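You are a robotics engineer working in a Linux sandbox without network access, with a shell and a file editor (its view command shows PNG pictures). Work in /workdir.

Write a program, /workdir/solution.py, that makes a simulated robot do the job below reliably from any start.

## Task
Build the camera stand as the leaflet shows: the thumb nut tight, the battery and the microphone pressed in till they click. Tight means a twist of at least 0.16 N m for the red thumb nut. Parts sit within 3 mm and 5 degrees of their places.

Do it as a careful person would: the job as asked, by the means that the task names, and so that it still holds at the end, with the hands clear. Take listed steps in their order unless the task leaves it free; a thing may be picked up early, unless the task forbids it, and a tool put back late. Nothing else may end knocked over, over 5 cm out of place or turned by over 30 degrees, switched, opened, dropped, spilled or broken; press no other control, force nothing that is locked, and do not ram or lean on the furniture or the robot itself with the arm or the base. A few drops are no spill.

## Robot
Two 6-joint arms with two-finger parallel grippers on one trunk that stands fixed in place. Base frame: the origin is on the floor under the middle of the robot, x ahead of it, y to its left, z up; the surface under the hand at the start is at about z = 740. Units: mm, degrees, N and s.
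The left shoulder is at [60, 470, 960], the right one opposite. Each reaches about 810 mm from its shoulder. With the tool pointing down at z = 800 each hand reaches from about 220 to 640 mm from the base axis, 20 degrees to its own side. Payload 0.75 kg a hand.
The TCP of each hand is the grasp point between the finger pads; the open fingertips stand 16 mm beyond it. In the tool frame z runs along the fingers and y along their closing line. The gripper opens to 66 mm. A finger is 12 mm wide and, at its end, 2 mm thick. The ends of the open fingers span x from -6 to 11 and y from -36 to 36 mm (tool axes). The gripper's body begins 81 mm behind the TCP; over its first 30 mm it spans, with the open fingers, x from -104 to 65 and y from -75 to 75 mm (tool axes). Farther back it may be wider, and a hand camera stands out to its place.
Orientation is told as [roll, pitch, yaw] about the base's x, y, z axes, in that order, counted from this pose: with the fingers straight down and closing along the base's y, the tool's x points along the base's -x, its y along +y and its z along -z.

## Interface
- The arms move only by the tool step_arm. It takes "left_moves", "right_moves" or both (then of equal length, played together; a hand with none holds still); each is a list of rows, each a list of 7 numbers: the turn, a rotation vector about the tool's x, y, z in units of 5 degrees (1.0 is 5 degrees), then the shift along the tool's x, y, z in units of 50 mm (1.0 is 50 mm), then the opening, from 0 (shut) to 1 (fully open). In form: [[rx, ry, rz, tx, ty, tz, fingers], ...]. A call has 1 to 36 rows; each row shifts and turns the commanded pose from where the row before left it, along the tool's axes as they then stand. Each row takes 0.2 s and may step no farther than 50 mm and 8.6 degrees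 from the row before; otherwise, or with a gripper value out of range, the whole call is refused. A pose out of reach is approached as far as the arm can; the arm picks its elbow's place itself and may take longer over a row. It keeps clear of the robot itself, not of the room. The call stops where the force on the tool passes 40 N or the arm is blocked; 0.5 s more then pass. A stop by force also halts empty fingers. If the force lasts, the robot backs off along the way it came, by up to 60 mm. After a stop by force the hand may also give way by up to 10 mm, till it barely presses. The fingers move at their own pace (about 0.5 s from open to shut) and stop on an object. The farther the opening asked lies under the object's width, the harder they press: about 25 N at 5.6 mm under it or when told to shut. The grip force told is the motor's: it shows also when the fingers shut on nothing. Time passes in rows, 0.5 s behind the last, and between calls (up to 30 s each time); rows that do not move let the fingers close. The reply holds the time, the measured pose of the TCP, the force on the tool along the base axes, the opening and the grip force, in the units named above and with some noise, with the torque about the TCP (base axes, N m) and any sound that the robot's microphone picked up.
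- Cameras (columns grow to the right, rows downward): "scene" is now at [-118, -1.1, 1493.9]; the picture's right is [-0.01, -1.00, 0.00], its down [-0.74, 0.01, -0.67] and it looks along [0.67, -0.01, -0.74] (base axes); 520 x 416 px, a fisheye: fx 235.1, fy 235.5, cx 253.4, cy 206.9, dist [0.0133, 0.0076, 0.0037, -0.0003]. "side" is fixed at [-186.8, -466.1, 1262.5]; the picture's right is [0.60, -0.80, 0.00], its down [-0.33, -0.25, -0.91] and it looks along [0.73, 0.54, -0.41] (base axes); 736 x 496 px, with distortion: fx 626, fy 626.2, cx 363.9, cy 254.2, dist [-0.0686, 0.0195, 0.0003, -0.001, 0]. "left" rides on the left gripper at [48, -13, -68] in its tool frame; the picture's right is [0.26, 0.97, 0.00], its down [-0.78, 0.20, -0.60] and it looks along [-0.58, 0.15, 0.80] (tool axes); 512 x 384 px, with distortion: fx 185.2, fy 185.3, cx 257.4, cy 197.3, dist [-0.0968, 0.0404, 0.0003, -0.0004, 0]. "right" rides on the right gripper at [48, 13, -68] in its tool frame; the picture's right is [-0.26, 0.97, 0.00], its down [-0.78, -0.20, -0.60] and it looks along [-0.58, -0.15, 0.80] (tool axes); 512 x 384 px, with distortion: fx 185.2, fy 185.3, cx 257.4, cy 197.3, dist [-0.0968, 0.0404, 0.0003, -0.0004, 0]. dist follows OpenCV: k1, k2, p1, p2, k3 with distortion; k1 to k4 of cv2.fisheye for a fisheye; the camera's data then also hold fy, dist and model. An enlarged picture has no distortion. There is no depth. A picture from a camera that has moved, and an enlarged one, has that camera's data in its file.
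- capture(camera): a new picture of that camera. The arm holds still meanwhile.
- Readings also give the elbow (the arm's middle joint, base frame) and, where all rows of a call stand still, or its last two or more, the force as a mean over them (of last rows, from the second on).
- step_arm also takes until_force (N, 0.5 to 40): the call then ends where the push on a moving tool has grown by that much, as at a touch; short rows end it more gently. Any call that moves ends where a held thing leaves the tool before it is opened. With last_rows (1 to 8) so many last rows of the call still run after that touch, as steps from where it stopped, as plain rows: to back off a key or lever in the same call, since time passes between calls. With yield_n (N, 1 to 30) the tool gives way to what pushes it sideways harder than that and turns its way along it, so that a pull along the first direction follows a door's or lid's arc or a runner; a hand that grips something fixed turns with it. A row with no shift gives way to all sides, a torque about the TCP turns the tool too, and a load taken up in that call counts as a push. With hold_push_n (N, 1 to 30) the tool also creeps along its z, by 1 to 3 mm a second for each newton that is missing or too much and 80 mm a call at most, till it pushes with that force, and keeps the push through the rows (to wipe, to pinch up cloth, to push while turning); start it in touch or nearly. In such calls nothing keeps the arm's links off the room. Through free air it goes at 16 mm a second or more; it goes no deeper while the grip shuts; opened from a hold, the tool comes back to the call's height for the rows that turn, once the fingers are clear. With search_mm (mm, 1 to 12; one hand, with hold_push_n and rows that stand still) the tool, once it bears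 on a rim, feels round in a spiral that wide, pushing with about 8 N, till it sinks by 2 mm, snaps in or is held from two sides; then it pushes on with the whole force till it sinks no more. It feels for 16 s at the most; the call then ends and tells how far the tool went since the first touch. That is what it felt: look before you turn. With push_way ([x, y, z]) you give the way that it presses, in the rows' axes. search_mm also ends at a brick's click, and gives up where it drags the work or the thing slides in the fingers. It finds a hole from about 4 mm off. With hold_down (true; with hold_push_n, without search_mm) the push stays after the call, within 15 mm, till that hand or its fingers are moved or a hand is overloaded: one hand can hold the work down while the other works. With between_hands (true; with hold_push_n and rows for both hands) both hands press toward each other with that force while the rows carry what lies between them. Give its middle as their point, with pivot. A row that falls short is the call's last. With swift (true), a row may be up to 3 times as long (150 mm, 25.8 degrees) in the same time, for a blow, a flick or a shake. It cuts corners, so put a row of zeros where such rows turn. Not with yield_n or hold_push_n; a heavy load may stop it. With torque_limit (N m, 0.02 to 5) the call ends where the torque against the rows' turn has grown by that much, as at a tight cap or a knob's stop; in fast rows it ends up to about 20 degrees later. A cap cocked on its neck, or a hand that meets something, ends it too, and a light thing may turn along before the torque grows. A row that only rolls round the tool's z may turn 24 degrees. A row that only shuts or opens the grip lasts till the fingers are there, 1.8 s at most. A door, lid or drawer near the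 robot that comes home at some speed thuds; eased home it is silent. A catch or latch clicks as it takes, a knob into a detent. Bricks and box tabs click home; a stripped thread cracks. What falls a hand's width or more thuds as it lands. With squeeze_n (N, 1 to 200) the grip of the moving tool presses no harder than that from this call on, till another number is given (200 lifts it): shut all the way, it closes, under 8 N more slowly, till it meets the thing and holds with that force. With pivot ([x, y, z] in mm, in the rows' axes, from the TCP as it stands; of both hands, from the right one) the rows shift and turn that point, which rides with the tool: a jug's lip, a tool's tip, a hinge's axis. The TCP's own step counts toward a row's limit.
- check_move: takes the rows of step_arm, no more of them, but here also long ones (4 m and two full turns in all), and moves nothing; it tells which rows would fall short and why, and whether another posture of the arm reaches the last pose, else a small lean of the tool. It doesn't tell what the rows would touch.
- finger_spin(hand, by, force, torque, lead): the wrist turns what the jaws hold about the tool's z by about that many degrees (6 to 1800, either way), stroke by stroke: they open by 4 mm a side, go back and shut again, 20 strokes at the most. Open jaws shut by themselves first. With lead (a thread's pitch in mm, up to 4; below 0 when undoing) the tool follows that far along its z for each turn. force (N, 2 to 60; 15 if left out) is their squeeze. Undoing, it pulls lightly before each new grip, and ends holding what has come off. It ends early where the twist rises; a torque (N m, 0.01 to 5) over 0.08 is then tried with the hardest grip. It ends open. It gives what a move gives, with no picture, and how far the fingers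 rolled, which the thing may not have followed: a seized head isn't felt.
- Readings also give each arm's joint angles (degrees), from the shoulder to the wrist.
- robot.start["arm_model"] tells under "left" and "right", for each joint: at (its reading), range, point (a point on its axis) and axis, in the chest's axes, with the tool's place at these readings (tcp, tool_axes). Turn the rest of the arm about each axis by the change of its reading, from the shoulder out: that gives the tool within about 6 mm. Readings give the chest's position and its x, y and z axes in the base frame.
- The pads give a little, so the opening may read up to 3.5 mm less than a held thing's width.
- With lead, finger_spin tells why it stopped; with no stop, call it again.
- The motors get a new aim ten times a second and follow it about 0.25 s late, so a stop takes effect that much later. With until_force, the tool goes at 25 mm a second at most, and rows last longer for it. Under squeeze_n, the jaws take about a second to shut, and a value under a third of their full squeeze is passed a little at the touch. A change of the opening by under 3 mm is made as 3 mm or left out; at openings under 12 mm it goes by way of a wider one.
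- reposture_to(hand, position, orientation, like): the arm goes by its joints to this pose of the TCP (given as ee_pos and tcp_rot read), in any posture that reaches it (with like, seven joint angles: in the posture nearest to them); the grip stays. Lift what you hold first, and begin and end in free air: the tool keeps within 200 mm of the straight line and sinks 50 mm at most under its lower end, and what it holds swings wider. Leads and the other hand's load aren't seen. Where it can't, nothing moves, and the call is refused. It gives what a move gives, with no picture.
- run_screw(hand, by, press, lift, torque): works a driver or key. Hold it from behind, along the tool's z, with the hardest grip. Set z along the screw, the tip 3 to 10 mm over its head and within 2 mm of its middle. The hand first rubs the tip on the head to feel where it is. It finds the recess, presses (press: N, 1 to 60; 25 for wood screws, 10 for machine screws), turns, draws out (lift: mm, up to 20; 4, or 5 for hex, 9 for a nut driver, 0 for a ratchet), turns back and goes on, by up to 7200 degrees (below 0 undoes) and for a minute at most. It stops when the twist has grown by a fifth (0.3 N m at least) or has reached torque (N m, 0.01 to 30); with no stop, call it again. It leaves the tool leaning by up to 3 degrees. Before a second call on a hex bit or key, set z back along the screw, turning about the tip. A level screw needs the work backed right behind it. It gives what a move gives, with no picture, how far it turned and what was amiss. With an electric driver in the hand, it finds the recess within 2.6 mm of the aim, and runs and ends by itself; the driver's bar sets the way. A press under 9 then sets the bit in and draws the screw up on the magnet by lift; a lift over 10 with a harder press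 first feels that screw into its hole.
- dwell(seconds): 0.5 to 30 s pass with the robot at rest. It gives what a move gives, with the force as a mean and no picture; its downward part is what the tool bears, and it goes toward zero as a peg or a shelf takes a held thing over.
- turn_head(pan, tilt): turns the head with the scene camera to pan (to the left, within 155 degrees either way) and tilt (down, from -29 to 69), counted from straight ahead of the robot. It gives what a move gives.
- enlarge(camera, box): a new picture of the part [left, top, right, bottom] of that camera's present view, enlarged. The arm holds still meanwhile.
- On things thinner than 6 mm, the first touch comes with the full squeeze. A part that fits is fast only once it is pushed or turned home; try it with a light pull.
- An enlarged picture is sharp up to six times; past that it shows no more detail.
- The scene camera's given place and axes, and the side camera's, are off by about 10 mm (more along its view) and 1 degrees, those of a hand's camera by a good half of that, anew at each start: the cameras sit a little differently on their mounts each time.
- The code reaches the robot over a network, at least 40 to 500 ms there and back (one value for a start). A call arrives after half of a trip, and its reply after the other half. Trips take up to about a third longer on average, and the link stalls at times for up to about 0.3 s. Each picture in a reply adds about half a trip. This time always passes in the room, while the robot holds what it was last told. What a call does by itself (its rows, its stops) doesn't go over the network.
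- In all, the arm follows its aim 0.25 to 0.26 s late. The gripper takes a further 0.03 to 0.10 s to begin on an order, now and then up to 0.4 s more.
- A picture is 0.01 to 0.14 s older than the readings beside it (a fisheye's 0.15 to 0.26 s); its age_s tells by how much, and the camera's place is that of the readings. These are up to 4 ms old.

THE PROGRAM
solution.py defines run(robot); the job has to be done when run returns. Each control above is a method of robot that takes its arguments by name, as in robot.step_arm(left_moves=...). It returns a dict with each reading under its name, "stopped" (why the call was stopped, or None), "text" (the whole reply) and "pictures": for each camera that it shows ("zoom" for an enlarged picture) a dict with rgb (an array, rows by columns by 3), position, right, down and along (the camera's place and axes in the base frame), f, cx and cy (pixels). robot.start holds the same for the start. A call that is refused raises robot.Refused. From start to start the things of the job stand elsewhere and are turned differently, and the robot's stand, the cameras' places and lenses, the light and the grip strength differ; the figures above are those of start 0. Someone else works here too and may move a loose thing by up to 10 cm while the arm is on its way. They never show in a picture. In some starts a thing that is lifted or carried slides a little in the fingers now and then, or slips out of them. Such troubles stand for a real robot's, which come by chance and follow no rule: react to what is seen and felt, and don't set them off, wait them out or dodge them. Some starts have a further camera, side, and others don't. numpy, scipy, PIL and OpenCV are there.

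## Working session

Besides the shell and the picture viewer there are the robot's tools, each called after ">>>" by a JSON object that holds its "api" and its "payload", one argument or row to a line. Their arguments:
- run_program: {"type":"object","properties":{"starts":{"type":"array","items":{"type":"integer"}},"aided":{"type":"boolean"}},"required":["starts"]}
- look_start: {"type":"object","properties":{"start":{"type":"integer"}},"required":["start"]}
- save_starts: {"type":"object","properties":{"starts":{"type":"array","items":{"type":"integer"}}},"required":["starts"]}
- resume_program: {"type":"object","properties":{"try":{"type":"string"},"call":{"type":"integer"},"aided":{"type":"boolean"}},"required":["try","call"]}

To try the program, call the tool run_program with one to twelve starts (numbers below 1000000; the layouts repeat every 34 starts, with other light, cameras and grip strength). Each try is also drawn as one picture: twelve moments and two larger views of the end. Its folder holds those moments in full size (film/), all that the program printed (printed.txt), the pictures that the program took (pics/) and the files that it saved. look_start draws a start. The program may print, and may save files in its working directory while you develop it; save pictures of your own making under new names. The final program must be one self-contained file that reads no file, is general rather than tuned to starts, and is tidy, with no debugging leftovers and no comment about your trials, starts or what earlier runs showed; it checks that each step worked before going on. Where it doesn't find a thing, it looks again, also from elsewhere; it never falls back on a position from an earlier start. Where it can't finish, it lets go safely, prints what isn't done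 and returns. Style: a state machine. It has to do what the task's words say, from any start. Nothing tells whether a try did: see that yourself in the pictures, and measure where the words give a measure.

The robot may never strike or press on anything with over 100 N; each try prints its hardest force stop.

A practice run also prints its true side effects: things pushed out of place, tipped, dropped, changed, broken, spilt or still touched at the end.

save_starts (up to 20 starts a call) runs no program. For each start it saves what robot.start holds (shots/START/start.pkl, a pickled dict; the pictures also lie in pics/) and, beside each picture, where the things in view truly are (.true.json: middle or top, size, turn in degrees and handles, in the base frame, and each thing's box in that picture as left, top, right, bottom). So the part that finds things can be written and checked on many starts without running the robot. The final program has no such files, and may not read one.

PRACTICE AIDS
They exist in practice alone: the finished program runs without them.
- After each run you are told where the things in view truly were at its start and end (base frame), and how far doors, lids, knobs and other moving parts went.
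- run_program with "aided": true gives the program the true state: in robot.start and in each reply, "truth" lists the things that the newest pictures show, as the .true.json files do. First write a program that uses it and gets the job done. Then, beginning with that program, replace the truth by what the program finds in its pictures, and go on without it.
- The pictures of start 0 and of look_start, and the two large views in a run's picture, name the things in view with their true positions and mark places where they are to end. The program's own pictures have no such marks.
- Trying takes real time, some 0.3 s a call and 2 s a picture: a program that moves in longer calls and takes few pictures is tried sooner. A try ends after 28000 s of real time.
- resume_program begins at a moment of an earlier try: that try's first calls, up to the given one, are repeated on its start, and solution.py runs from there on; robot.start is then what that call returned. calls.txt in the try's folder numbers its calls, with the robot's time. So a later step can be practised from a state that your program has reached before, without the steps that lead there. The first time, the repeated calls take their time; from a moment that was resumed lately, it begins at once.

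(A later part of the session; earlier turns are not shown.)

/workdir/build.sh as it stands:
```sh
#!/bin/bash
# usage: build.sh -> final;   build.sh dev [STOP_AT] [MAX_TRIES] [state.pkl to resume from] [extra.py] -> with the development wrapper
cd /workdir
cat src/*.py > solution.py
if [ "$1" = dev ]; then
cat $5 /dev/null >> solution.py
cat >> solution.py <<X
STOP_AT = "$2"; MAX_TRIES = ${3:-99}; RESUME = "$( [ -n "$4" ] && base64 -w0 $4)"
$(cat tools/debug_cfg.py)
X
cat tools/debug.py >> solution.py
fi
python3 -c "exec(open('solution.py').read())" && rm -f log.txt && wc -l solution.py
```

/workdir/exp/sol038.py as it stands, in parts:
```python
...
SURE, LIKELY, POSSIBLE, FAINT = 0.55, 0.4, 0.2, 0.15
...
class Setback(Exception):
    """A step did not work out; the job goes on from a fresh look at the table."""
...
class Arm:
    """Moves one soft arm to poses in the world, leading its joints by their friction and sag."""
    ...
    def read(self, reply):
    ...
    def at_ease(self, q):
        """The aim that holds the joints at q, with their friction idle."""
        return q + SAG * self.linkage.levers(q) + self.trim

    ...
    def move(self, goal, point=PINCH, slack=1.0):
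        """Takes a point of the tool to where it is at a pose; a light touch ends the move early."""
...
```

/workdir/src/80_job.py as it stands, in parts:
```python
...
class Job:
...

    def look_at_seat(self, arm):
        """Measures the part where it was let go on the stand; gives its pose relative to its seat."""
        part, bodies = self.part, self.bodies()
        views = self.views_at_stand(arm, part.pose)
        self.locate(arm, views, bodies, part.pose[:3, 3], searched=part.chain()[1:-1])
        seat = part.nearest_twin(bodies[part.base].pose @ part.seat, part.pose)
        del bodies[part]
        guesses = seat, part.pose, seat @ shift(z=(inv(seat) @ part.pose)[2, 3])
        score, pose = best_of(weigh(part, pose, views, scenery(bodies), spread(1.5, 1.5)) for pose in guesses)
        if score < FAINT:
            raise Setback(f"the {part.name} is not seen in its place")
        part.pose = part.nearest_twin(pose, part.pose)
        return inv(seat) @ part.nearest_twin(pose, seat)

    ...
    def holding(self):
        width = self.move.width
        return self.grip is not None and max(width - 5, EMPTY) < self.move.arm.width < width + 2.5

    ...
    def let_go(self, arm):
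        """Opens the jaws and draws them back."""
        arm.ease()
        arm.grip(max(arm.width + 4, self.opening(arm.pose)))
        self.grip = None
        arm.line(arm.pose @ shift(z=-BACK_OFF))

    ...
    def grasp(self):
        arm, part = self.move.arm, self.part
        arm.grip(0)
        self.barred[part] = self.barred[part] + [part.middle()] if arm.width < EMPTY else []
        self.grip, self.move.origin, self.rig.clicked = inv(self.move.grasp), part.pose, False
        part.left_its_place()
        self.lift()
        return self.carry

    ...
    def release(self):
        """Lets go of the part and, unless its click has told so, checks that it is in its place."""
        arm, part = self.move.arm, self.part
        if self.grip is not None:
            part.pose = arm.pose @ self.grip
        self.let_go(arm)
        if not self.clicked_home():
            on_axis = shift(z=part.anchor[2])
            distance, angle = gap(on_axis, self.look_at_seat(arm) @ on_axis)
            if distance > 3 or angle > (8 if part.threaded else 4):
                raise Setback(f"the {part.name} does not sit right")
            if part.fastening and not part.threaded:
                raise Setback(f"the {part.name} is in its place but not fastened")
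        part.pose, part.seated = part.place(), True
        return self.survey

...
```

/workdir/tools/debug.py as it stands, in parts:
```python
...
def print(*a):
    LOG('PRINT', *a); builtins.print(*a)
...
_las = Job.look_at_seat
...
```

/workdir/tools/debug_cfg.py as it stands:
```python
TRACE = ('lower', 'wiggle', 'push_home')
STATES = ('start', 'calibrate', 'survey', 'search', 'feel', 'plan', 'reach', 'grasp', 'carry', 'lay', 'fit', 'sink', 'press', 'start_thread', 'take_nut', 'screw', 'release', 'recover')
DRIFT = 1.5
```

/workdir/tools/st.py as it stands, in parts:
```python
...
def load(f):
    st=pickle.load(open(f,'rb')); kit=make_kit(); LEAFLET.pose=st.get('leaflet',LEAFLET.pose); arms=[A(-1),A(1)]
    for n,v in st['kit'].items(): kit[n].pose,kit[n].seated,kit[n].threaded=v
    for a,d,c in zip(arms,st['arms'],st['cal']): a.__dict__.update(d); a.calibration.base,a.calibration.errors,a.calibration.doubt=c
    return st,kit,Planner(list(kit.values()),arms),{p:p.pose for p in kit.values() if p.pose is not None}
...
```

```bash
cd /workdir; for s in 1012 1021; do echo "== $s"; grep -h "TRUTH\|pressed\|INJECT\|at seat\|ABSENT\|heard" runs/045_start$s/log.txt | grep -v "to turn [0-9]\{3,4\}$" | sed 's/\.0,/,/g; s/\.0\]/]/g' | cut -c1-260; done; grep -h ABSENT runs/045_start*/log.txt | awk '{print $4,$NF}' | sort | awk '{a[$1]=a[$1]" "$2} END {for(k in a) print k, a[k]}'
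```

```text
== 1012
 246.4  291 INJECT drop battery at height 14.0
 258.1  303 ABSENT column 0.05
 340.6  369     ! step_arm ['heard: snap']
 434.9  447 INJECT drop column at height 1.2
 444.6  462 ABSENT arm 0.03
 444.6  465 ABSENT thumb nut 0.00
 518.2  524 INJECT drop arm at height 23.7
 528.0  536 ABSENT thumb nut 0.00
 528.0  539 ABSENT counterweight 0.05
 712.2  685 INJECT drop thumb nut at height 7.9
 721.9  697 ABSENT counterweight 0.07
 721.9  700 ABSENT ring light 0.13
1158.8 1085   at seat: off [-0.5 -0.2  0.8  0.1  0.7  0. ] to turn 5
1171.5 1104 TRUTH thum [('colu', [468, 204, 846], 1), ('coun', [289, -32, 752], 0), ('came', [495, -196, 770], 0), ('nut', [468, 203, 929], 1), ('micr', [487, -277, 752], 90)]
1243.8 1160 INJECT drop counterweight at height 33.2
1256.4 1174 ABSENT ring light 0.12
1256.4 1177 ABSENT camera 0.09
1256.4 1177   at seat: off [-0.3  0.2  0.7 -0.4  0.8 -0. ] to turn 5
1271.6 1193 TRUTH coun [('colu', [469, 206, 846], 1), ('coun', [469, 269, 918], 2), ('came', [495, -196, 770], 0), ('nut', [469, 207, 929], 1), ('micr', [487, -277, 752], 90)]
1354.4 1264 INJECT drop ring light at height -1.4
1364.9 1282 ABSENT camera 0.08
1364.9 1282   at seat: off [-0.5  0.8 -0.3  0.9 -0.4 -0. ] to turn 5
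1384.7 1302 TRUTH ring [('colu', [469, 205, 846], 0), ('coun', [468, 267, 919], 0), ('came', [495, -196, 770], 0), ('nut', [469, 205, 929], 0), ('micr', [487, -277, 752], 90)]
1457.4 1367 INJECT drop camera at height 14.0
1467.3 1385 ABSENT microphone 0.07
1467.3 1385   at seat: off [-0.4  0.2  0.   0.3 -0.4  0.3] to turn 5
1486.4 1401 TRUTH came [('colu', [469, 204, 846], 1), ('coun', [468, 264, 921], 2), ('came', [469, 93, 912], 2), ('nut', [469, 203, 929], 1), ('micr', [487, -277, 752], 90)]
1566.7 1476 INJECT drop microphone at height 0.4
1576.5 1491   at seat: off [0.  0.2 1.4 0.4 0.6 0. ] to turn 5
1600.3 1545 TRUTH came [('colu', [469, 204, 846], 1), ('coun', [469, 264, 921], 2), ('came', [470, 93, 912], 2), ('nut', [469, 203, 929], 1), ('micr', [471, 92, 951], 2)]
1694.1 1630     ! step_arm ['heard: snap']
1714.9 1658 TRUTH micr [('colu', [469, 204, 846], 1), ('coun', [469, 264, 921], 2), ('came', [470, 92, 912], 2), ('nut', [469, 203, 929], 1), ('micr', [471, 91, 950], 2)]
1744.3 1679 pressed 2.7823440418719088 [ 3.1  1.2 17.3]
1744.3 1680 TRUTH pressed [('colu', [469, 205, 846], 1), ('coun', [472, 268, 917], 2), ('came', [468, 96, 919], 2), ('nut', [470, 206, 929], 1), ('micr', [468, 97, 957], 2), ('foot', [469, 162, 771], 0)]
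1745.7 1682 pressed [ 1.   1.7 18.7]
1745.7 1682 TRUTH pressed harder [('colu', [469, 206, 846], 1), ('coun', [472, 269, 916], 3), ('came', [468, 97, 920], 3), ('nut', [470, 207, 929], 1), ('micr', [469, 99, 958], 3), ('foot', [469, 162, 771], 0)]
1751.6 1687 TRUTH let off [('colu', [469, 204, 846], 1), ('coun', [469, 264, 921], 2), ('came', [467, 92, 912], 2), ('nut', [469, 203, 929], 1), ('micr', [467, 91, 950], 2), ('foot', [469, 162, 771], 0)]
1759.3 1696 TRUTH parked [('colu', [469, 204, 846], 1), ('coun', [469, 264, 921], 2), ('came', [467, 92, 912], 2), ('nut', [469, 203, 929], 1), ('micr', [467, 91, 950], 2)]
== 1021
 281.5  319 INJECT drop battery at height 2.5
 290.9  331 ABSENT column 0.04
 364.3  393     ! step_arm ['heard: snap']
 449.1  460 INJECT drop column at height 36.0
 458.5  473 ABSENT arm 0.05
 458.5  476 ABSENT thumb nut 0.00
 548.8  553 INJECT drop arm at height 1.4
 558.2  567 ABSENT thumb nut 0.00
 558.2  571 ABSENT counterweight 0.10
 706.1  690 INJECT drop thumb nut at height 14.5
 715.5  703 ABSENT counterweight 0.06
 715.5  706 ABSENT ring light 0.08
1175.8 1121   at seat: off [ 1.2  0.1  0.8 -0.2 -0.7  0. ] to turn 10
1193.2 1141   at seat: off [-1.1 -0.1  1.   0.2  0.4 -0. ] to turn -2
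1207.7 1156 TRUTH thum [('colu', [518, 154, 846], 1), ('coun', [356, -323, 752], 0), ('came', [479, 449, 770], 0), ('nut', [518, 153, 929], 1), ('micr', [419, -184, 761], 90)]
1281.2 1224 TRUTH thum [('colu', [518, 154, 846], 1), ('coun', [404, -8, 761], 0), ('came', [479, 449, 770], 0), ('nut', [518, 153, 929], 1), ('micr', [419, -184, 761], 90)]
1362.3 1305 INJECT drop counterweight at height -2.0
1371.6 1321 ABSENT ring light 0.11
1371.6 1325 ABSENT camera 0.12
1371.6 1325   at seat: off [-0.6 -0.2  0.4  0.2 -0.4 -0. ] to turn -2
1387.2 1341 TRUTH coun [('colu', [518, 156, 846], 1), ('coun', [519, 218, 918], 2), ('came', [479, 449, 770], 0), ('nut', [518, 157, 929], 1), ('micr', [419, -184, 761], 90)]
1440.0 1390 INJECT drop ring light at height 12.3
1452.2 1408 ABSENT camera 0.08
1452.2 1408   at seat: off [-0.7  0.2 -0.4 -0.4 -0.9 -0. ] to turn -2
1471.0 1424 TRUTH ring [('colu', [519, 155, 846], 0), ('coun', [519, 216, 920], 1), ('came', [479, 449, 770], 0), ('nut', [519, 155, 929], 0), ('micr', [419, -184, 761], 90)]
1538.5 1486 INJECT drop camera at height -3.3
1548.7 1503 ABSENT microphone 0.05
1548.7 1503   at seat: off [ 0.2  0.3  0.2 -0.3 -0.   0.2] to turn -2
1565.4 1528 TRUTH came [('colu', [518, 154, 846], 1), ('coun', [518, 214, 921], 2), ('came', [518, 42, 912], 2), ('nut', [518, 153, 929], 1), ('micr', [419, -184, 761], 90)]
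1624.5 1581 INJECT drop microphone at height 16.6
1633.9 1597   at seat: off [-0.4  0.2  0.5 -0.5 -4.1 -0. ] to turn -2
1657.0 1665 TRUTH came [('colu', [518, 154, 846], 1), ('coun', [518, 214, 921], 2), ('came', [518, 42, 912], 2), ('nut', [518, 153, 929], 1), ('micr', [518, 41, 951], 2)]
1748.2 1736     ! step_arm ['heard: snap']
1770.1 1769 TRUTH micr [('colu', [519, 154, 846], 1), ('coun', [519, 214, 921], 2), ('came', [519, 42, 912], 2), ('nut', [519, 153, 929], 1), ('micr', [519, 41, 950], 2)]
1799.9 1791 pressed 3.4295163422385713 [ 0.5  1.9 10. ]
1799.9 1792 TRUTH pressed [('colu', [519, 155, 846], 0), ('coun', [521, 217, 917], 2), ('came', [517, 45, 919], 2), ('nut', [519, 155, 929], 0), ('micr', [518, 46, 957], 2), ('foot', [518, 112, 771], 0)]
1801.2 1794 pressed [-3.5  4.7 13.8]
1801.2 1795 TRUTH pressed harder [('colu', [519, 155, 846], 1), ('coun', [521, 218, 917], 2), ('came', [517, 46, 920], 2), ('nut', [520, 156, 929], 1), ('micr', [518, 47, 958], 2), ('foot', [519, 112, 771], 0)]
1806.9 1800 TRUTH let off [('colu', [518, 154, 846], 1), ('coun', [519, 214, 921], 2), ('came', [516, 42, 912], 2), ('nut', [518, 152, 929], 1), ('micr', [516, 41, 950], 2), ('foot', [519, 112, 771], 0)]
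1816.3 1809 TRUTH parked [('colu', [518, 154, 846], 1), ('coun', [519, 214, 921], 2), ('came', [516, 42, 912], 2), ('nut', [518, 152, 929], 1), ('micr', [516, 41, 950], 2)]
counterweight  0.05 0.06 0.06 0.06 0.06 0.07 0.07 0.10 0.18
column  0.03 0.04 0.05 0.05
camera  0.08 0.08 0.08 0.08 0.09 0.09 0.10 0.12
ring  0.08 0.09 0.11 0.11 0.11 0.12 0.13 0.17
arm  0.03 0.04 0.05 0.06
thumb  0.00 0.00 0.00 0.00 0.00 0.00 0.00 0.00 0.00
microphone  0.05 0.07 0.08 0.09
```

```bash
cd /workdir && python3 - <<'X'
p='src/80_job.py'; s=open(p).read()
def rep(a,b):
    global s
    assert s.count(a)==1,(a,s.count(a)); s=s.replace(a,b)
rep("    def look_at_seat(self, arm):","    def look_at_seat(self, arm, enough=FAINT):")
rep('''        if score < FAINT:
            raise Setback(f"the {part.name} is not seen in its place")''','''        if score < enough:
            raise Setback(f"the {part.name} is not seen in its place")''')
rep('''        arm, part = self.move.arm, self.part
        if self.grip is not None:
            part.pose = arm.pose @ self.grip
        self.let_go(arm)
''','''        arm, part = self.move.arm, self.part
        enough = FAINT if self.holding() or part.threaded else 2 * FAINT
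        if self.grip is not None:
            part.pose = arm.pose @ self.grip
        self.let_go(arm)
''')
rep("self.look_at_seat(arm) @ on_axis","self.look_at_seat(arm, enough) @ on_axis")
open(p,'w').write(s)
p='tools/debug.py'; s=open(p).read()
rep("def look_at_seat(self, arm):\n    r = _las(self, arm);","def look_at_seat(self, arm, *a):\n    r = _las(self, arm, *a);")
open(p,'w').write(s)
X
cat > exp/inject2.py <<'X'

# ---- development only: the jaws lose the part in the very call in which it clicks
_cmd0 = Arm.command; _ONCE = []
def _cmd(self, *a, **k):
    before = self.rig.clicked; _cmd0(self, *a, **k)
    if self.rig.clicked and not before:
        self.opening = self.width + 8; _cmd0(self, [self.at_ease(self.q)] * 4); raise Setback('let go on purpose at the click')
Arm.command = _cmd
X
ls runs/045_start1012/s | grep press
f=$(ls runs/045_start1012/s/*press_batt* | tail -1); ./build.sh dev arm 99 $f exp/inject2.py; echo $f
```

```text
0149_press_batt.pkl
0828_press_micr.pkl
2764 solution.py
runs/045_start1012/s/0149_press_batt.pkl
```

>>> {"api": "resume_program", "payload": {
  "try": "045_start1012",
  "call": 149
}}

```text
start 1012: the program ran to its end; ended at 455 s after 62 calls; force stops 0; side effects: none; picture: runs/046_start1012/film.png
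truly, at the start (base frame, mm): square column middle [548.0, 522.0, 836.0], turned -90.0 degrees; black arm middle [424.0, 522.0, 767.0], turned -89.0 degrees; steel counterweight middle [289.0, -32.0, 752.0], turned -173.0 degrees; ring light middle [535.0, -65.0, 758.0], turned -90.0 degrees; blue camera middle [495.0, -196.0, 770.0], turned -173.0 degrees; orange battery middle [607.0, 523.0, 762.0], turned -90.0 degrees; red thumb nut middle [602.0, -219.0, 756.0], turned 180.0 degrees; microphone middle [487.0, -277.0, 752.0], turned -71.0 degrees; steel foot middle [468.0, 163.0, 771.0], turned -90.0 degrees; project board middle [473.0, 160.0, 759.0], turned -90.0 degrees; leaflet middle [797.0, 141.0, 873.0], turned -82.0 degrees
truly, at the end (base frame, mm): square column middle [468.0, 205.0, 846.0], turned -90.0 degrees; black arm middle [424.0, 521.0, 767.0], turned -89.0 degrees; steel counterweight middle [289.0, -32.0, 752.0], turned -173.0 degrees; ring light middle [535.0, -65.0, 758.0], turned -90.0 degrees; blue camera middle [495.0, -196.0, 770.0], turned -173.0 degrees; orange battery middle [468.0, 267.0, 772.0], turned -90.0 degrees; red thumb nut middle [602.0, -219.0, 756.0], turned 180.0 degrees; microphone middle [487.0, -277.0, 752.0], turned -71.0 degrees
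Setback: let go on purpose at the click.
seated ['foot', 'batt', 'colu'] tries [0, 0, 1, 0, 0, 0, 0, 0, 0] real 285
```

```bash
cd /workdir && ./build.sh dev none 99 runs/045_start1012/s/0828_press_micr.pkl exp/inject2.py
```

```text
2764 solution.py
```

>>> {"api": "resume_program", "payload": {
  "try": "045_start1012",
  "call": 828
}}

```text
start 1012: the program ran to its end; ended at 1718 s after 15 calls; force stops 0; side effects: none; picture: runs/047_start1012/film.png
truly, at the start (base frame, mm): square column middle [548.0, 522.0, 836.0], turned -90.0 degrees; black arm middle [424.0, 522.0, 767.0], turned -89.0 degrees; steel counterweight middle [289.0, -32.0, 752.0], turned -173.0 degrees; ring light middle [535.0, -65.0, 758.0], turned -90.0 degrees; blue camera middle [495.0, -196.0, 770.0], turned -173.0 degrees; orange battery middle [607.0, 523.0, 762.0], turned -90.0 degrees; red thumb nut middle [602.0, -219.0, 756.0], turned 180.0 degrees; microphone middle [487.0, -277.0, 752.0], turned -71.0 degrees; steel foot middle [468.0, 163.0, 771.0], turned -90.0 degrees; project board middle [473.0, 160.0, 759.0], turned -90.0 degrees; leaflet middle [797.0, 141.0, 873.0], turned -82.0 degrees
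truly, at the end (base frame, mm): square column middle [468.0, 204.0, 846.0], turned -90.0 degrees; black arm middle [467.0, 152.0, 916.0], turned -91.0 degrees; steel counterweight middle [469.0, 265.0, 921.0], turned 126.0 degrees; ring light middle [466.0, 92.0, 913.0], turned -96.0 degrees; blue camera middle [467.0, 93.0, 912.0], turned -91.0 degrees; orange battery middle [469.0, 267.0, 772.0], turned -90.0 degrees; red thumb nut middle [468.0, 203.0, 929.0], turned -110.0 degrees; microphone middle [466.0, 92.0, 950.0], turned -151.0 degrees
Setback: let go on purpose at the click.
seated ['foot', 'batt', 'colu', 'arm', 'thum', 'coun', 'ring', 'came', 'micr'] tries [0, 0, 0, 0, 0, 0, 0, 0, 0] real 927
```

```bash
cd /workdir && ./build.sh && cp solution.py exp/sol048.py && diff exp/sol038.py solution.py; awk 'length>120' solution.py | wc -l; grep -n -i "open(\|pickle\|debug\|truth\|start [0-9]\|trial" solution.py
```

```text
2561 solution.py
2034c2034
<     def look_at_seat(self, arm):
---
>     def look_at_seat(self, arm, enough=FAINT):
2043c2043
<         if score < FAINT:
---
>         if score < enough:
2106a2107,2109
>     def clicked_home(self):
>         return self.part.fastening == "click" and self.rig.clicked
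> 
2516a2520
>         enough = FAINT if self.holding() or part.threaded else 2 * FAINT
2520c2524
<         if part.fastening != "click":
---
>         if not self.clicked_home():
2522c2526
<             distance, angle = gap(on_axis, self.look_at_seat(arm) @ on_axis)
---
>             distance, angle = gap(on_axis, self.look_at_seat(arm, enough) @ on_axis)
2524a2529,2530
>             if part.fastening and not part.threaded:
>                 raise Setback(f"the {part.name} is in its place but not fastened")
2529c2535,2537
<         """Puts down what is held, or draws the empty hand back, and starts afresh."""
---
>         """Puts down what is held, or draws the empty hand back, and starts afresh.
> 
>         A part that has clicked home, or has left the jaws over its seat, is checked there."""
2535a2544,2547
>         if self.grip is not None and move.failures < 4 and not part.threaded:
>             over_seat = move.final and gap(arm.pose @ self.grip, move.target)[0] < part.travel + 30
>             if self.clicked_home() or over_seat and not self.holding():
>                 return self.release
2538,2539d2549
<             if part.fastening == "click" and self.rig.clicked:
<                 return self.release
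0
```

>>> {"api": "run_program", "payload": {
  "starts": [1024,1025,1026,1027,1028,1029,1030,1031,1032,1033,1034,1051]
}}

```text
start 1024: the program ran to its end; ended at 1657 s after 785 calls; force stops 0; side effects: none; picture: runs/048_start1024/film.png
truly, at the start (base frame, mm): square column middle [548.0, 372.0, 836.0], turned -90.0 degrees; black arm middle [471.0, 245.0, 767.0], turned 0.0 degrees; steel counterweight middle [572.0, -428.0, 752.0], turned -169.0 degrees; ring light middle [456.0, -269.0, 758.0], turned 83.0 degrees; blue camera middle [288.0, -76.0, 761.0], turned 65.0 degrees; orange battery middle [631.0, 459.0, 753.0], turned -149.0 degrees; red thumb nut middle [649.0, -290.0, 747.0], turned 131.0 degrees; microphone middle [617.0, -43.0, 761.0], turned 64.0 degrees; steel foot middle [468.0, 13.0, 771.0], turned -90.0 degrees; project board middle [473.0, 10.0, 759.0], turned -90.0 degrees
truly, at the end (base frame, mm): square column middle [468.0, 54.0, 846.0], turned -180.0 degrees; black arm middle [470.0, 3.0, 916.0], turned -89.0 degrees; steel counterweight middle [468.0, 115.0, 921.0], turned 58.0 degrees; ring light middle [471.0, -57.0, 913.0], turned -75.0 degrees; blue camera middle [471.0, -57.0, 912.0], turned -89.0 degrees; orange battery middle [468.0, 117.0, 772.0], turned 90.0 degrees; red thumb nut middle [469.0, 53.0, 929.0], turned -129.0 degrees; microphone middle [471.0, -58.0, 950.0], turned -34.0 degrees
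Setback: the arm is not where it was.
Setback: the microphone lies otherwise than it seemed.

start 1025: the program ran to its end; ended at 906 s after 418 calls; force stops 0; side effects: none; picture: runs/048_start1025/film.png
truly, at the start (base frame, mm): square column middle [548.0, 522.0, 836.0], turned -90.0 degrees; black arm middle [471.0, 395.0, 767.0], turned 0.0 degrees; steel counterweight middle [554.0, -248.0, 757.0], turned -76.0 degrees; ring light middle [639.0, -138.0, 756.0], turned 86.0 degrees; blue camera middle [601.0, 187.0, 770.0], turned -170.0 degrees; orange battery middle [289.0, 340.0, 753.0], turned -72.0 degrees; red thumb nut middle [296.0, -48.0, 747.0], turned -169.0 degrees; microphone middle [385.0, -50.0, 770.0], turned 108.0 degrees; steel foot middle [468.0, 163.0, 771.0], turned -90.0 degrees; project board middle [473.0, 160.0, 759.0], turned -90.0 degrees; leaflet middle [804.0, 164.0, 873.0], turned -96.0 degrees
truly, at the end (base frame, mm): square column middle [489.0, 227.0, 846.0], turned 38.0 degrees; black arm middle [530.0, 258.0, 916.0], turned 38.0 degrees; steel counterweight middle [554.0, -249.0, 757.0], turned -76.0 degrees; ring light middle [639.0, -138.0, 756.0], turned 86.0 degrees; blue camera middle [562.0, 386.0, 770.0], turned 1.0 degrees; orange battery middle [439.0, 188.0, 772.0], turned 38.0 degrees; red thumb nut middle [490.0, 227.0, 930.0], turned 67.0 degrees; microphone middle [385.0, -49.0, 770.0], turned 106.0 degrees
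Setback: the left arm was stopped: stopped in row 25 (left hand): the arm was blocked (hand on something outside); the commanded pose is now the measured one.
Setback: no hand can turn the thumb nut.
Setback: no hand can turn the thumb nut.
Setback: no hand can turn the thumb nut.
Setback: no hand can turn the thumb nut.
Setback: no hand can turn the thumb nut.
Setback: no hand can turn the thumb nut.
Setback: no hand can turn the thumb nut.
Setback: no hand can turn the thumb nut.
Setback: no hand can turn the thumb nut.
Setback: no hand can turn the thumb nut.
Setback: no hand can turn the thumb nut.
Setback: no hand can turn the thumb nut.
Setback: no hand can turn the thumb nut.
Setback: no hand can turn the thumb nut.
Not done: the thumb nut is not fitted.
Not done: the counterweight is not fitted.
Not done: the ring light is not fitted.
Not done: the camera is not fitted.
Not done: the microphone is not fitted.

start 1026: the program ran to its end; ended at 1661 s after 705 calls; force stops 0; side effects: none; picture: runs/048_start1026/film.png
truly, at the start (base frame, mm): square column middle [598.0, 322.0, 836.0], turned -90.0 degrees; black arm middle [521.0, 195.0, 767.0], turned 0.0 degrees; steel counterweight middle [408.0, -445.0, 758.0], turned 135.0 degrees; ring light middle [585.0, -265.0, 758.0], turned -90.0 degrees; blue camera middle [377.0, -295.0, 770.0], turned 58.0 degrees; orange battery middle [530.0, 313.0, 762.0], turned 77.0 degrees; red thumb nut middle [357.0, -81.0, 747.0], turned 101.0 degrees; microphone middle [417.0, -379.0, 761.0], turned -24.0 degrees; steel foot middle [518.0, -37.0, 771.0], turned -90.0 degrees; project board middle [523.0, -40.0, 759.0], turned -90.0 degrees
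truly, at the end (base frame, mm): square column middle [519.0, 3.0, 846.0], turned -90.0 degrees; black arm middle [520.0, -48.0, 916.0], turned -89.0 degrees; steel counterweight middle [519.0, 64.0, 921.0], turned -91.0 degrees; ring light middle [521.0, -107.0, 913.0], turned -45.0 degrees; blue camera middle [521.0, -108.0, 912.0], turned 91.0 degrees; orange battery middle [519.0, 66.0, 772.0], turned 90.0 degrees; red thumb nut middle [519.0, 2.0, 929.0], turned 76.0 degrees; microphone middle [521.0, -109.0, 950.0], turned -114.0 degrees

start 1027: the program ran to its end; ended at 1557 s after 751 calls; force stops 0; side effects: none; picture: runs/048_start1027/film.png
truly, at the start (base frame, mm): square column middle [598.0, 372.0, 836.0], turned -90.0 degrees; black arm middle [423.0, 315.0, 767.0], turned -94.0 degrees; steel counterweight middle [378.0, -277.0, 761.0], turned 13.0 degrees; ring light middle [591.0, -197.0, 758.0], turned -84.0 degrees; blue camera middle [343.0, 44.0, 761.0], turned -180.0 degrees; orange battery middle [711.0, 322.0, 753.0], turned 171.0 degrees; red thumb nut middle [348.0, -339.0, 747.0], turned 38.0 degrees; microphone middle [628.0, -364.0, 761.0], turned -5.0 degrees; steel foot middle [518.0, 13.0, 771.0], turned -90.0 degrees; project board middle [523.0, 10.0, 759.0], turned -90.0 degrees
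truly, at the end (base frame, mm): square column middle [519.0, 54.0, 846.0], turned 0.0 degrees; black arm middle [520.0, 2.0, 916.0], turned -89.0 degrees; steel counterweight middle [519.0, 114.0, 921.0], turned -33.0 degrees; ring light middle [520.0, -57.0, 913.0], turned -73.0 degrees; blue camera middle [521.0, -57.0, 912.0], turned -89.0 degrees; orange battery middle [518.0, 117.0, 772.0], turned 90.0 degrees; red thumb nut middle [519.0, 53.0, 929.0], turned 16.0 degrees; microphone middle [521.0, -58.0, 950.0], turned -64.0 degrees

start 1028: the program ran to its end; ended at 1390 s after 718 calls; force stops 0; side effects: none; picture: runs/048_start1028/film.png
truly, at the start (base frame, mm): square column middle [548.0, 472.0, 836.0], turned -90.0 degrees; black arm middle [471.0, 345.0, 767.0], turned 0.0 degrees; steel counterweight middle [313.0, -136.0, 758.0], turned -45.0 degrees; ring light middle [535.0, -115.0, 758.0], turned -90.0 degrees; blue camera middle [348.0, 105.0, 770.0], turned -134.0 degrees; orange battery middle [360.0, 481.0, 762.0], turned 69.0 degrees; red thumb nut middle [504.0, -362.0, 747.0], turned -24.0 degrees; microphone middle [368.0, -250.0, 761.0], turned -108.0 degrees; steel foot middle [468.0, 113.0, 771.0], turned -90.0 degrees; project board middle [473.0, 110.0, 759.0], turned -90.0 degrees
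truly, at the end (base frame, mm): square column middle [468.0, 154.0, 846.0], turned -90.0 degrees; black arm middle [468.0, 102.0, 916.0], turned -90.0 degrees; steel counterweight middle [469.0, 214.0, 921.0], turned -7.0 degrees; ring light middle [468.0, 43.0, 913.0], turned -145.0 degrees; blue camera middle [468.0, 42.0, 912.0], turned 90.0 degrees; orange battery middle [469.0, 217.0, 772.0], turned 90.0 degrees; red thumb nut middle [468.0, 153.0, 929.0], turned 92.0 degrees; microphone middle [468.0, 41.0, 950.0], turned -178.0 degrees

start 1029: the program ran to its end; ended at 1514 s after 736 calls; force stops 0; side effects: none; picture: runs/048_start1029/film.png
truly, at the start (base frame, mm): square column middle [598.0, 472.0, 836.0], turned -90.0 degrees; black arm middle [521.0, 345.0, 767.0], turned 0.0 degrees; steel counterweight middle [526.0, -302.0, 757.0], turned 105.0 degrees; ring light middle [585.0, -115.0, 758.0], turned -90.0 degrees; blue camera middle [548.0, -230.0, 770.0], turned 12.0 degrees; orange battery middle [349.0, 193.0, 757.0], turned 21.0 degrees; red thumb nut middle [399.0, 17.0, 756.0], turned -63.0 degrees; microphone middle [720.0, -267.0, 752.0], turned 145.0 degrees; steel foot middle [518.0, 113.0, 771.0], turned -90.0 degrees; project board middle [523.0, 110.0, 759.0], turned -90.0 degrees
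truly, at the end (base frame, mm): square column middle [518.0, 154.0, 846.0], turned -90.0 degrees; black arm middle [518.0, 102.0, 916.0], turned -90.0 degrees; steel counterweight middle [518.0, 214.0, 921.0], turned -150.0 degrees; ring light middle [518.0, 43.0, 913.0], turned -88.0 degrees; blue camera middle [518.0, 42.0, 912.0], turned 90.0 degrees; orange battery middle [518.0, 217.0, 772.0], turned 90.0 degrees; red thumb nut middle [518.0, 153.0, 929.0], turned -83.0 degrees; microphone middle [518.0, 41.0, 950.0], turned 118.0 degrees
Setback: the battery lies otherwise than it seemed.
Setback: the microphone lies otherwise than it seemed.
Setback: the microphone lies otherwise than it seemed.

start 1030: the program ran to its end; ended at 1469 s after 638 calls; force stops 0; side effects: none; picture: runs/048_start1030/film.png
truly, at the start (base frame, mm): square column middle [548.0, 422.0, 836.0], turned -90.0 degrees; black arm middle [471.0, 295.0, 767.0], turned 0.0 degrees; steel counterweight middle [291.0, -281.0, 752.0], turned 129.0 degrees; ring light middle [535.0, -165.0, 758.0], turned -90.0 degrees; blue camera middle [359.0, -259.0, 770.0], turned -85.0 degrees; orange battery middle [356.0, 158.0, 762.0], turned 113.0 degrees; red thumb nut middle [366.0, 71.0, 756.0], turned -162.0 degrees; microphone middle [346.0, -193.0, 761.0], turned 118.0 degrees; steel foot middle [468.0, 63.0, 771.0], turned -90.0 degrees; project board middle [473.0, 60.0, 759.0], turned -90.0 degrees
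truly, at the end (base frame, mm): square column middle [469.0, 104.0, 846.0], turned 0.0 degrees; black arm middle [470.0, 52.0, 916.0], turned -90.0 degrees; steel counterweight middle [469.0, 164.0, 921.0], turned -155.0 degrees; ring light middle [470.0, -7.0, 913.0], turned -162.0 degrees; blue camera middle [471.0, -7.0, 912.0], turned -90.0 degrees; orange battery middle [469.0, 167.0, 772.0], turned -90.0 degrees; red thumb nut middle [470.0, 103.0, 929.0], turned 134.0 degrees; microphone middle [471.0, -8.0, 950.0], turned -92.0 degrees

start 1031: the program ran to its end; ended at 1622 s after 730 calls; force stops 0; side effects: none; picture: runs/048_start1031/film.png
truly, at the start (base frame, mm): square column middle [548.0, 472.0, 836.0], turned -90.0 degrees; black arm middle [401.0, 361.0, 767.0], turned -173.0 degrees; steel counterweight middle [499.0, -262.0, 761.0], turned 148.0 degrees; ring light middle [535.0, -115.0, 758.0], turned -90.0 degrees; blue camera middle [330.0, -339.0, 761.0], turned 10.0 degrees; orange battery middle [466.0, 524.0, 758.0], turned -168.0 degrees; red thumb nut middle [695.0, -192.0, 747.0], turned 23.0 degrees; microphone middle [341.0, -22.0, 761.0], turned 71.0 degrees; steel foot middle [468.0, 113.0, 771.0], turned -90.0 degrees; project board middle [473.0, 110.0, 759.0], turned -90.0 degrees; leaflet middle [788.0, 65.0, 873.0], turned -86.0 degrees
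truly, at the end (base frame, mm): square column middle [469.0, 154.0, 846.0], turned -90.0 degrees; black arm middle [469.0, 102.0, 916.0], turned -90.0 degrees; steel counterweight middle [469.0, 214.0, 921.0], turned 85.0 degrees; ring light middle [469.0, 43.0, 913.0], turned -145.0 degrees; blue camera middle [470.0, 43.0, 912.0], turned 90.0 degrees; orange battery middle [469.0, 217.0, 772.0], turned -90.0 degrees; red thumb nut middle [469.0, 152.0, 929.0], turned 62.0 degrees; microphone middle [470.0, 42.0, 950.0], turned -33.0 degrees
Setback: the left arm was stopped: stopped in row 15 (left hand): the held thing left the tool; the commanded pose is now the measured one.
Setback: the right arm was stopped: stopped in row 13 (right hand): the held thing left the tool; the commanded pose is now the measured one.
Setback: the microphone is not where it was.

start 1032: the program ran to its end; ended at 1761 s after 788 calls; force stops 0; side effects: none; picture: runs/048_start1032/film.png
truly, at the start (base frame, mm): square column middle [548.0, 472.0, 836.0], turned -90.0 degrees; black arm middle [414.0, 359.0, 767.0], turned 7.0 degrees; steel counterweight middle [400.0, -279.0, 761.0], turned -26.0 degrees; ring light middle [535.0, -115.0, 758.0], turned -90.0 degrees; blue camera middle [300.0, -201.0, 761.0], turned 167.0 degrees; orange battery middle [662.0, 393.0, 753.0], turned -83.0 degrees; red thumb nut middle [513.0, -324.0, 747.0], turned 178.0 degrees; microphone middle [725.0, -213.0, 752.0], turned 14.0 degrees; steel foot middle [468.0, 113.0, 771.0], turned -90.0 degrees; project board middle [473.0, 110.0, 759.0], turned -90.0 degrees
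truly, at the end (base frame, mm): square column middle [469.0, 154.0, 846.0], turned -90.0 degrees; black arm middle [470.0, 102.0, 916.0], turned -90.0 degrees; steel counterweight middle [469.0, 214.0, 921.0], turned -36.0 degrees; ring light middle [471.0, 43.0, 913.0], turned -102.0 degrees; blue camera middle [471.0, 43.0, 912.0], turned 90.0 degrees; orange battery middle [469.0, 217.0, 772.0], turned -90.0 degrees; red thumb nut middle [470.0, 153.0, 929.0], turned 117.0 degrees; microphone middle [471.0, 41.0, 950.0], turned 69.0 degrees
Setback: the thumb nut has slid too far in the jaws.
Setback: the counterweight has slid too far in the jaws.

start 1033: the program ran to its end; ended at 1467 s after 738 calls; force stops 0; side effects: none; picture: runs/048_start1033/film.png
truly, at the start (base frame, mm): square column middle [548.0, 422.0, 836.0], turned -90.0 degrees; black arm middle [387.0, 316.0, 767.0], turned 178.0 degrees; steel counterweight middle [512.0, -412.0, 752.0], turned -118.0 degrees; ring light middle [498.0, -177.0, 758.0], turned 74.0 degrees; blue camera middle [346.0, 47.0, 770.0], turned 29.0 degrees; orange battery middle [463.0, 434.0, 762.0], turned -136.0 degrees; red thumb nut middle [353.0, -140.0, 756.0], turned 86.0 degrees; microphone middle [671.0, -341.0, 752.0], turned 164.0 degrees; steel foot middle [468.0, 63.0, 771.0], turned -90.0 degrees; project board middle [473.0, 60.0, 759.0], turned -90.0 degrees; leaflet middle [802.0, 101.0, 873.0], turned -87.0 degrees
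truly, at the end (base frame, mm): square column middle [469.0, 103.0, 846.0], turned 90.0 degrees; black arm middle [470.0, 52.0, 916.0], turned -90.0 degrees; steel counterweight middle [469.0, 164.0, 921.0], turned -105.0 degrees; ring light middle [470.0, -7.0, 913.0], turned -6.0 degrees; blue camera middle [471.0, -8.0, 912.0], turned 90.0 degrees; orange battery middle [469.0, 166.0, 772.0], turned 90.0 degrees; red thumb nut middle [469.0, 102.0, 929.0], turned 130.0 degrees; microphone middle [471.0, -9.0, 950.0], turned 170.0 degrees

start 1034: the program ran to its end; ended at 1554 s after 732 calls; force stops 0; side effects: none; picture: runs/048_start1034/film.png
truly, at the start (base frame, mm): square column middle [598.0, 372.0, 836.0], turned -90.0 degrees; black arm middle [521.0, 245.0, 767.0], turned 0.0 degrees; steel counterweight middle [450.0, -321.0, 761.0], turned -130.0 degrees; ring light middle [612.0, -212.0, 758.0], turned -113.0 degrees; blue camera middle [351.0, -129.0, 761.0], turned -31.0 degrees; orange battery middle [399.0, 365.0, 762.0], turned -62.0 degrees; red thumb nut middle [476.0, -384.0, 756.0], turned 95.0 degrees; microphone middle [678.0, -410.0, 752.0], turned -107.0 degrees; steel foot middle [518.0, 13.0, 771.0], turned -90.0 degrees; project board middle [523.0, 10.0, 759.0], turned -90.0 degrees
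truly, at the end (base frame, mm): square column middle [519.0, 54.0, 846.0], turned -90.0 degrees; black arm middle [520.0, 2.0, 916.0], turned -89.0 degrees; steel counterweight middle [518.0, 114.0, 921.0], turned 112.0 degrees; ring light middle [520.0, -56.0, 913.0], turned -101.0 degrees; blue camera middle [521.0, -57.0, 913.0], turned 91.0 degrees; orange battery middle [518.0, 117.0, 772.0], turned 90.0 degrees; red thumb nut middle [519.0, 53.0, 929.0], turned 66.0 degrees; microphone middle [521.0, -58.0, 950.0], turned -123.0 degrees

start 1051: the program ran to its end; ended at 1431 s after 616 calls; force stops 0; side effects: none; picture: runs/048_start1051/film.png
truly, at the start (base frame, mm): square column middle [498.0, 372.0, 836.0], turned -90.0 degrees; black arm middle [421.0, 245.0, 767.0], turned 0.0 degrees; steel counterweight middle [314.0, -442.0, 752.0], turned -31.0 degrees; ring light middle [485.0, -215.0, 758.0], turned -90.0 degrees; blue camera middle [598.0, -357.0, 761.0], turned 117.0 degrees; orange battery middle [577.0, 360.0, 761.0], turned 64.0 degrees; red thumb nut middle [369.0, -331.0, 756.0], turned -45.0 degrees; microphone middle [309.0, -196.0, 761.0], turned -62.0 degrees; steel foot middle [418.0, 13.0, 771.0], turned -90.0 degrees; project board middle [423.0, 10.0, 759.0], turned -90.0 degrees; leaflet middle [731.0, -16.0, 873.0], turned -101.0 degrees
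truly, at the end (base frame, mm): square column middle [419.0, 53.0, 846.0], turned 0.0 degrees; black arm middle [420.0, 2.0, 916.0], turned -90.0 degrees; steel counterweight middle [419.0, 115.0, 921.0], turned 147.0 degrees; ring light middle [419.0, -57.0, 913.0], turned 99.0 degrees; blue camera middle [420.0, -58.0, 912.0], turned -90.0 degrees; orange battery middle [419.0, 116.0, 772.0], turned 90.0 degrees; red thumb nut middle [419.0, 52.0, 929.0], turned -112.0 degrees; microphone middle [420.0, -59.0, 950.0], turned -47.0 degrees
```

View /workdir/runs/048_start1025/film.png

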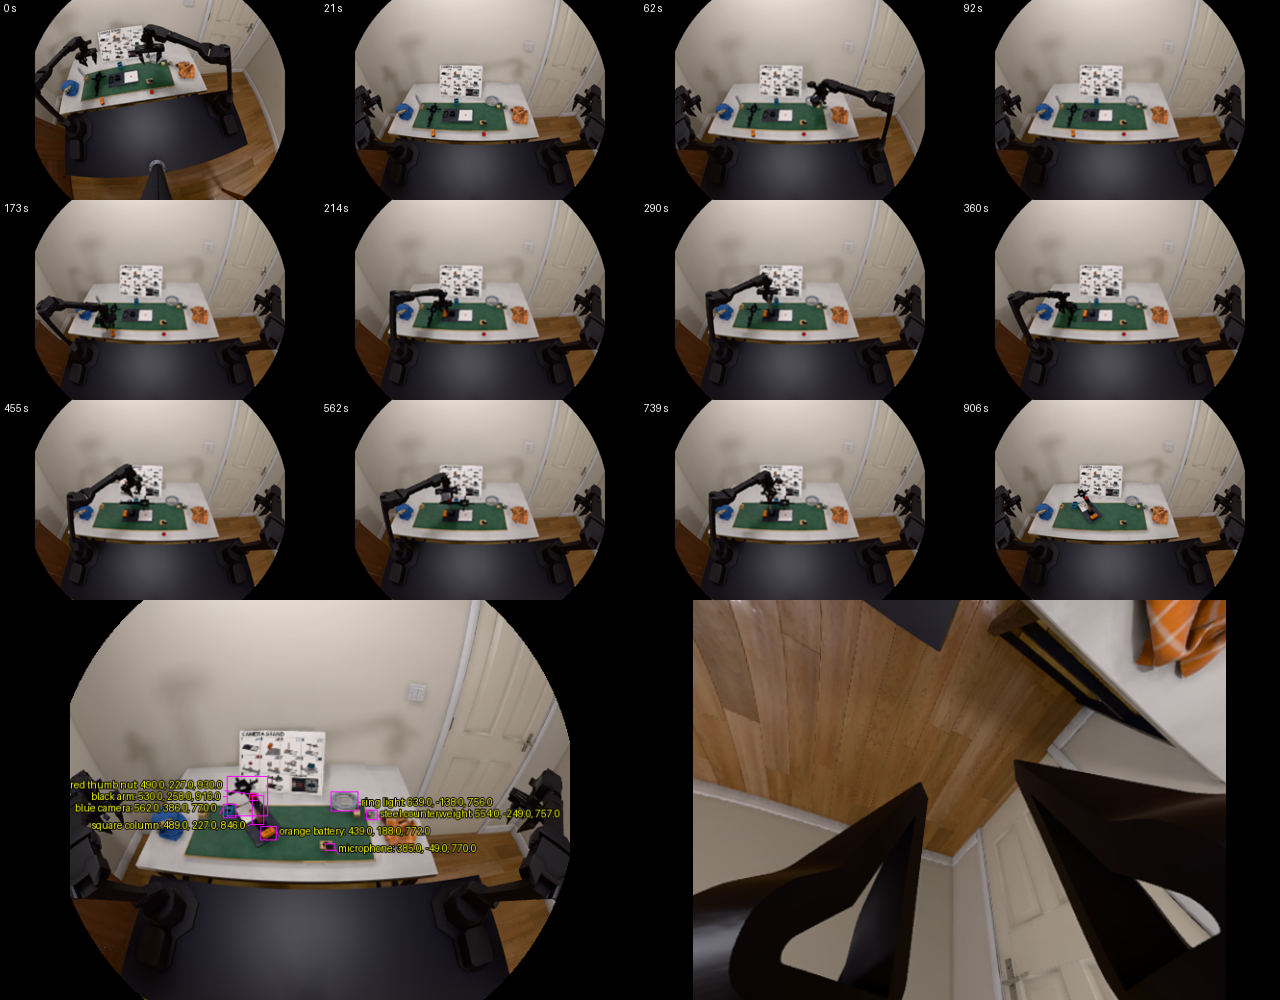

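```bash
cd /workdir; awk '$1>262 && $1<385 {printf "%s %s %s;", $1,$2,substr($4,1,4)}' runs/048_start1025/calls.txt; echo; python3 - <<'X'
import glob,json,os
for f in sorted(glob.glob('/workdir/runs/048_start1025/pics/*.json'),key=lambda f:int(os.path.basename(f).split('_')[0]))[-80:-30]:
    j=json.load(open(f)); print(os.path.basename(f)[:-10], j.get('time_s'), j.get('camera'), end=' | ')
print(j)
X
```

```text
263 559.5 step;264 561.5 step;265 563.6 step;266 564.7 step;267 566.6 step;268 574.4 step;269 582.3 step;270 583.1 step;271 584.6 step;272 586.0 step;273 588.1 step;274 590.2 step;275 592.3 step;276 594.3 step;277 596.4 step;278 598.5 step;279 600.5 step;280 602.6 step;281 604.6 step;282 606.7 step;283 608.8 step;284 609.8 step;285 611.3 step;286 619.1 step;287 627.0 step;288 627.9 step;289 628.0 enla;290 628.2 enla;291 628.5 enla;292 631.4 step;293 632.8 step;294 634.9 step;295 637.0 step;296 639.0 step;297 641.1 step;298 643.2 step;299 645.2 step;300 647.3 step;301 649.4 step;302 651.4 step;303 653.5 step;304 655.5 step;305 656.6 step;306 658.1 step;307 666.1 step;308 674.0 step;309 674.9 step;310 676.5 step;311 678.0 step;312 679.4 step;313 681.5 step;314 683.6 step;315 685.7 step;316 687.7 step;317 689.8 step;318 691.8 step;319 693.9 step;320 696.0 step;321 698.0 step;322 700.1 step;323 702.1 step;324 703.2 step;325 704.6 step;326 712.5 step;327 720.4 step;328 721.3 step;329 721.4 enla;330 721.6 enla;331 721.9 enla;332 725.2 step;333 726.6 step;334 728.8 step;335 730.8 step;336 732.9 step;337 735.0 step;338 737.0 step;339 739.1 step;340 741.1 step;341 743.2 step;342 745.2 step;343 747.3 step;344 749.4 step;345 750.4 step;346 751.9 step;347 759.8 step;348 767.6 step;349 768.5 step;350 769.9 step;351 771.4 step;352 772.8 step;353 775.0 step;354 777.0 step;355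 779.1 step;356 781.2 step;357 783.3 step;358 785.4 step;359 787.5 step;360 789.5 step;361 791.5 step;362 793.6 step;363 795.6 step;364 796.7 step;365 798.2 step;366 806.1 step;367 811.6 step;368 812.7 step;369 814.6 step;370 817.9 step;371 818.8 repo;372 827.0 step;373 828.0 step;374 828.2 enla;375 828.5 enla;376 828.7 enla;377 838.1 enla;378 838.4 enla;379 838.6 enla;380 842.8 enla;381 843.0 enla;382 843.3 enla;383 847.7 enla;384 848.0 enla;
183 None None | 184 None None | 186 None None | 187 None None | 194 None None | 195 None None | 196 None None | 199 None None | 200 None None | 201 None None | 231 None None | 232 None None | 233 None None | 236 None None | 237 None None | 238 None None | 243 None None | 244 None None | 247 None None | 248 None None | 257 None None | 258 None None | 259 None None | 262 None None | 263 None None | 264 None None | 286 None None | 287 None None | 288 None None | 328 None None | 329 None None | 330 None None | 370 None None | 371 None None | 372 None None | 418 None None | 419 None None | 420 None None | 421 None None | 422 None None | 423 None None | 424 None None | 425 None None | 426 None None | 427 None None | 428 None None | 429 None None | 430 None None | 431 None None | 432 None None | {'position': [-115.1, -0.2, 1498.4], 'right': [-0.0013, -1.0, 0.0], 'down': [-0.7073, 0.0009, -0.707], 'along': [0.707, -0.0009, -0.7073], 'f': 1011.4, 'cx': 24.2, 'cy': 78.7, 'age_s': 0.213}
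```

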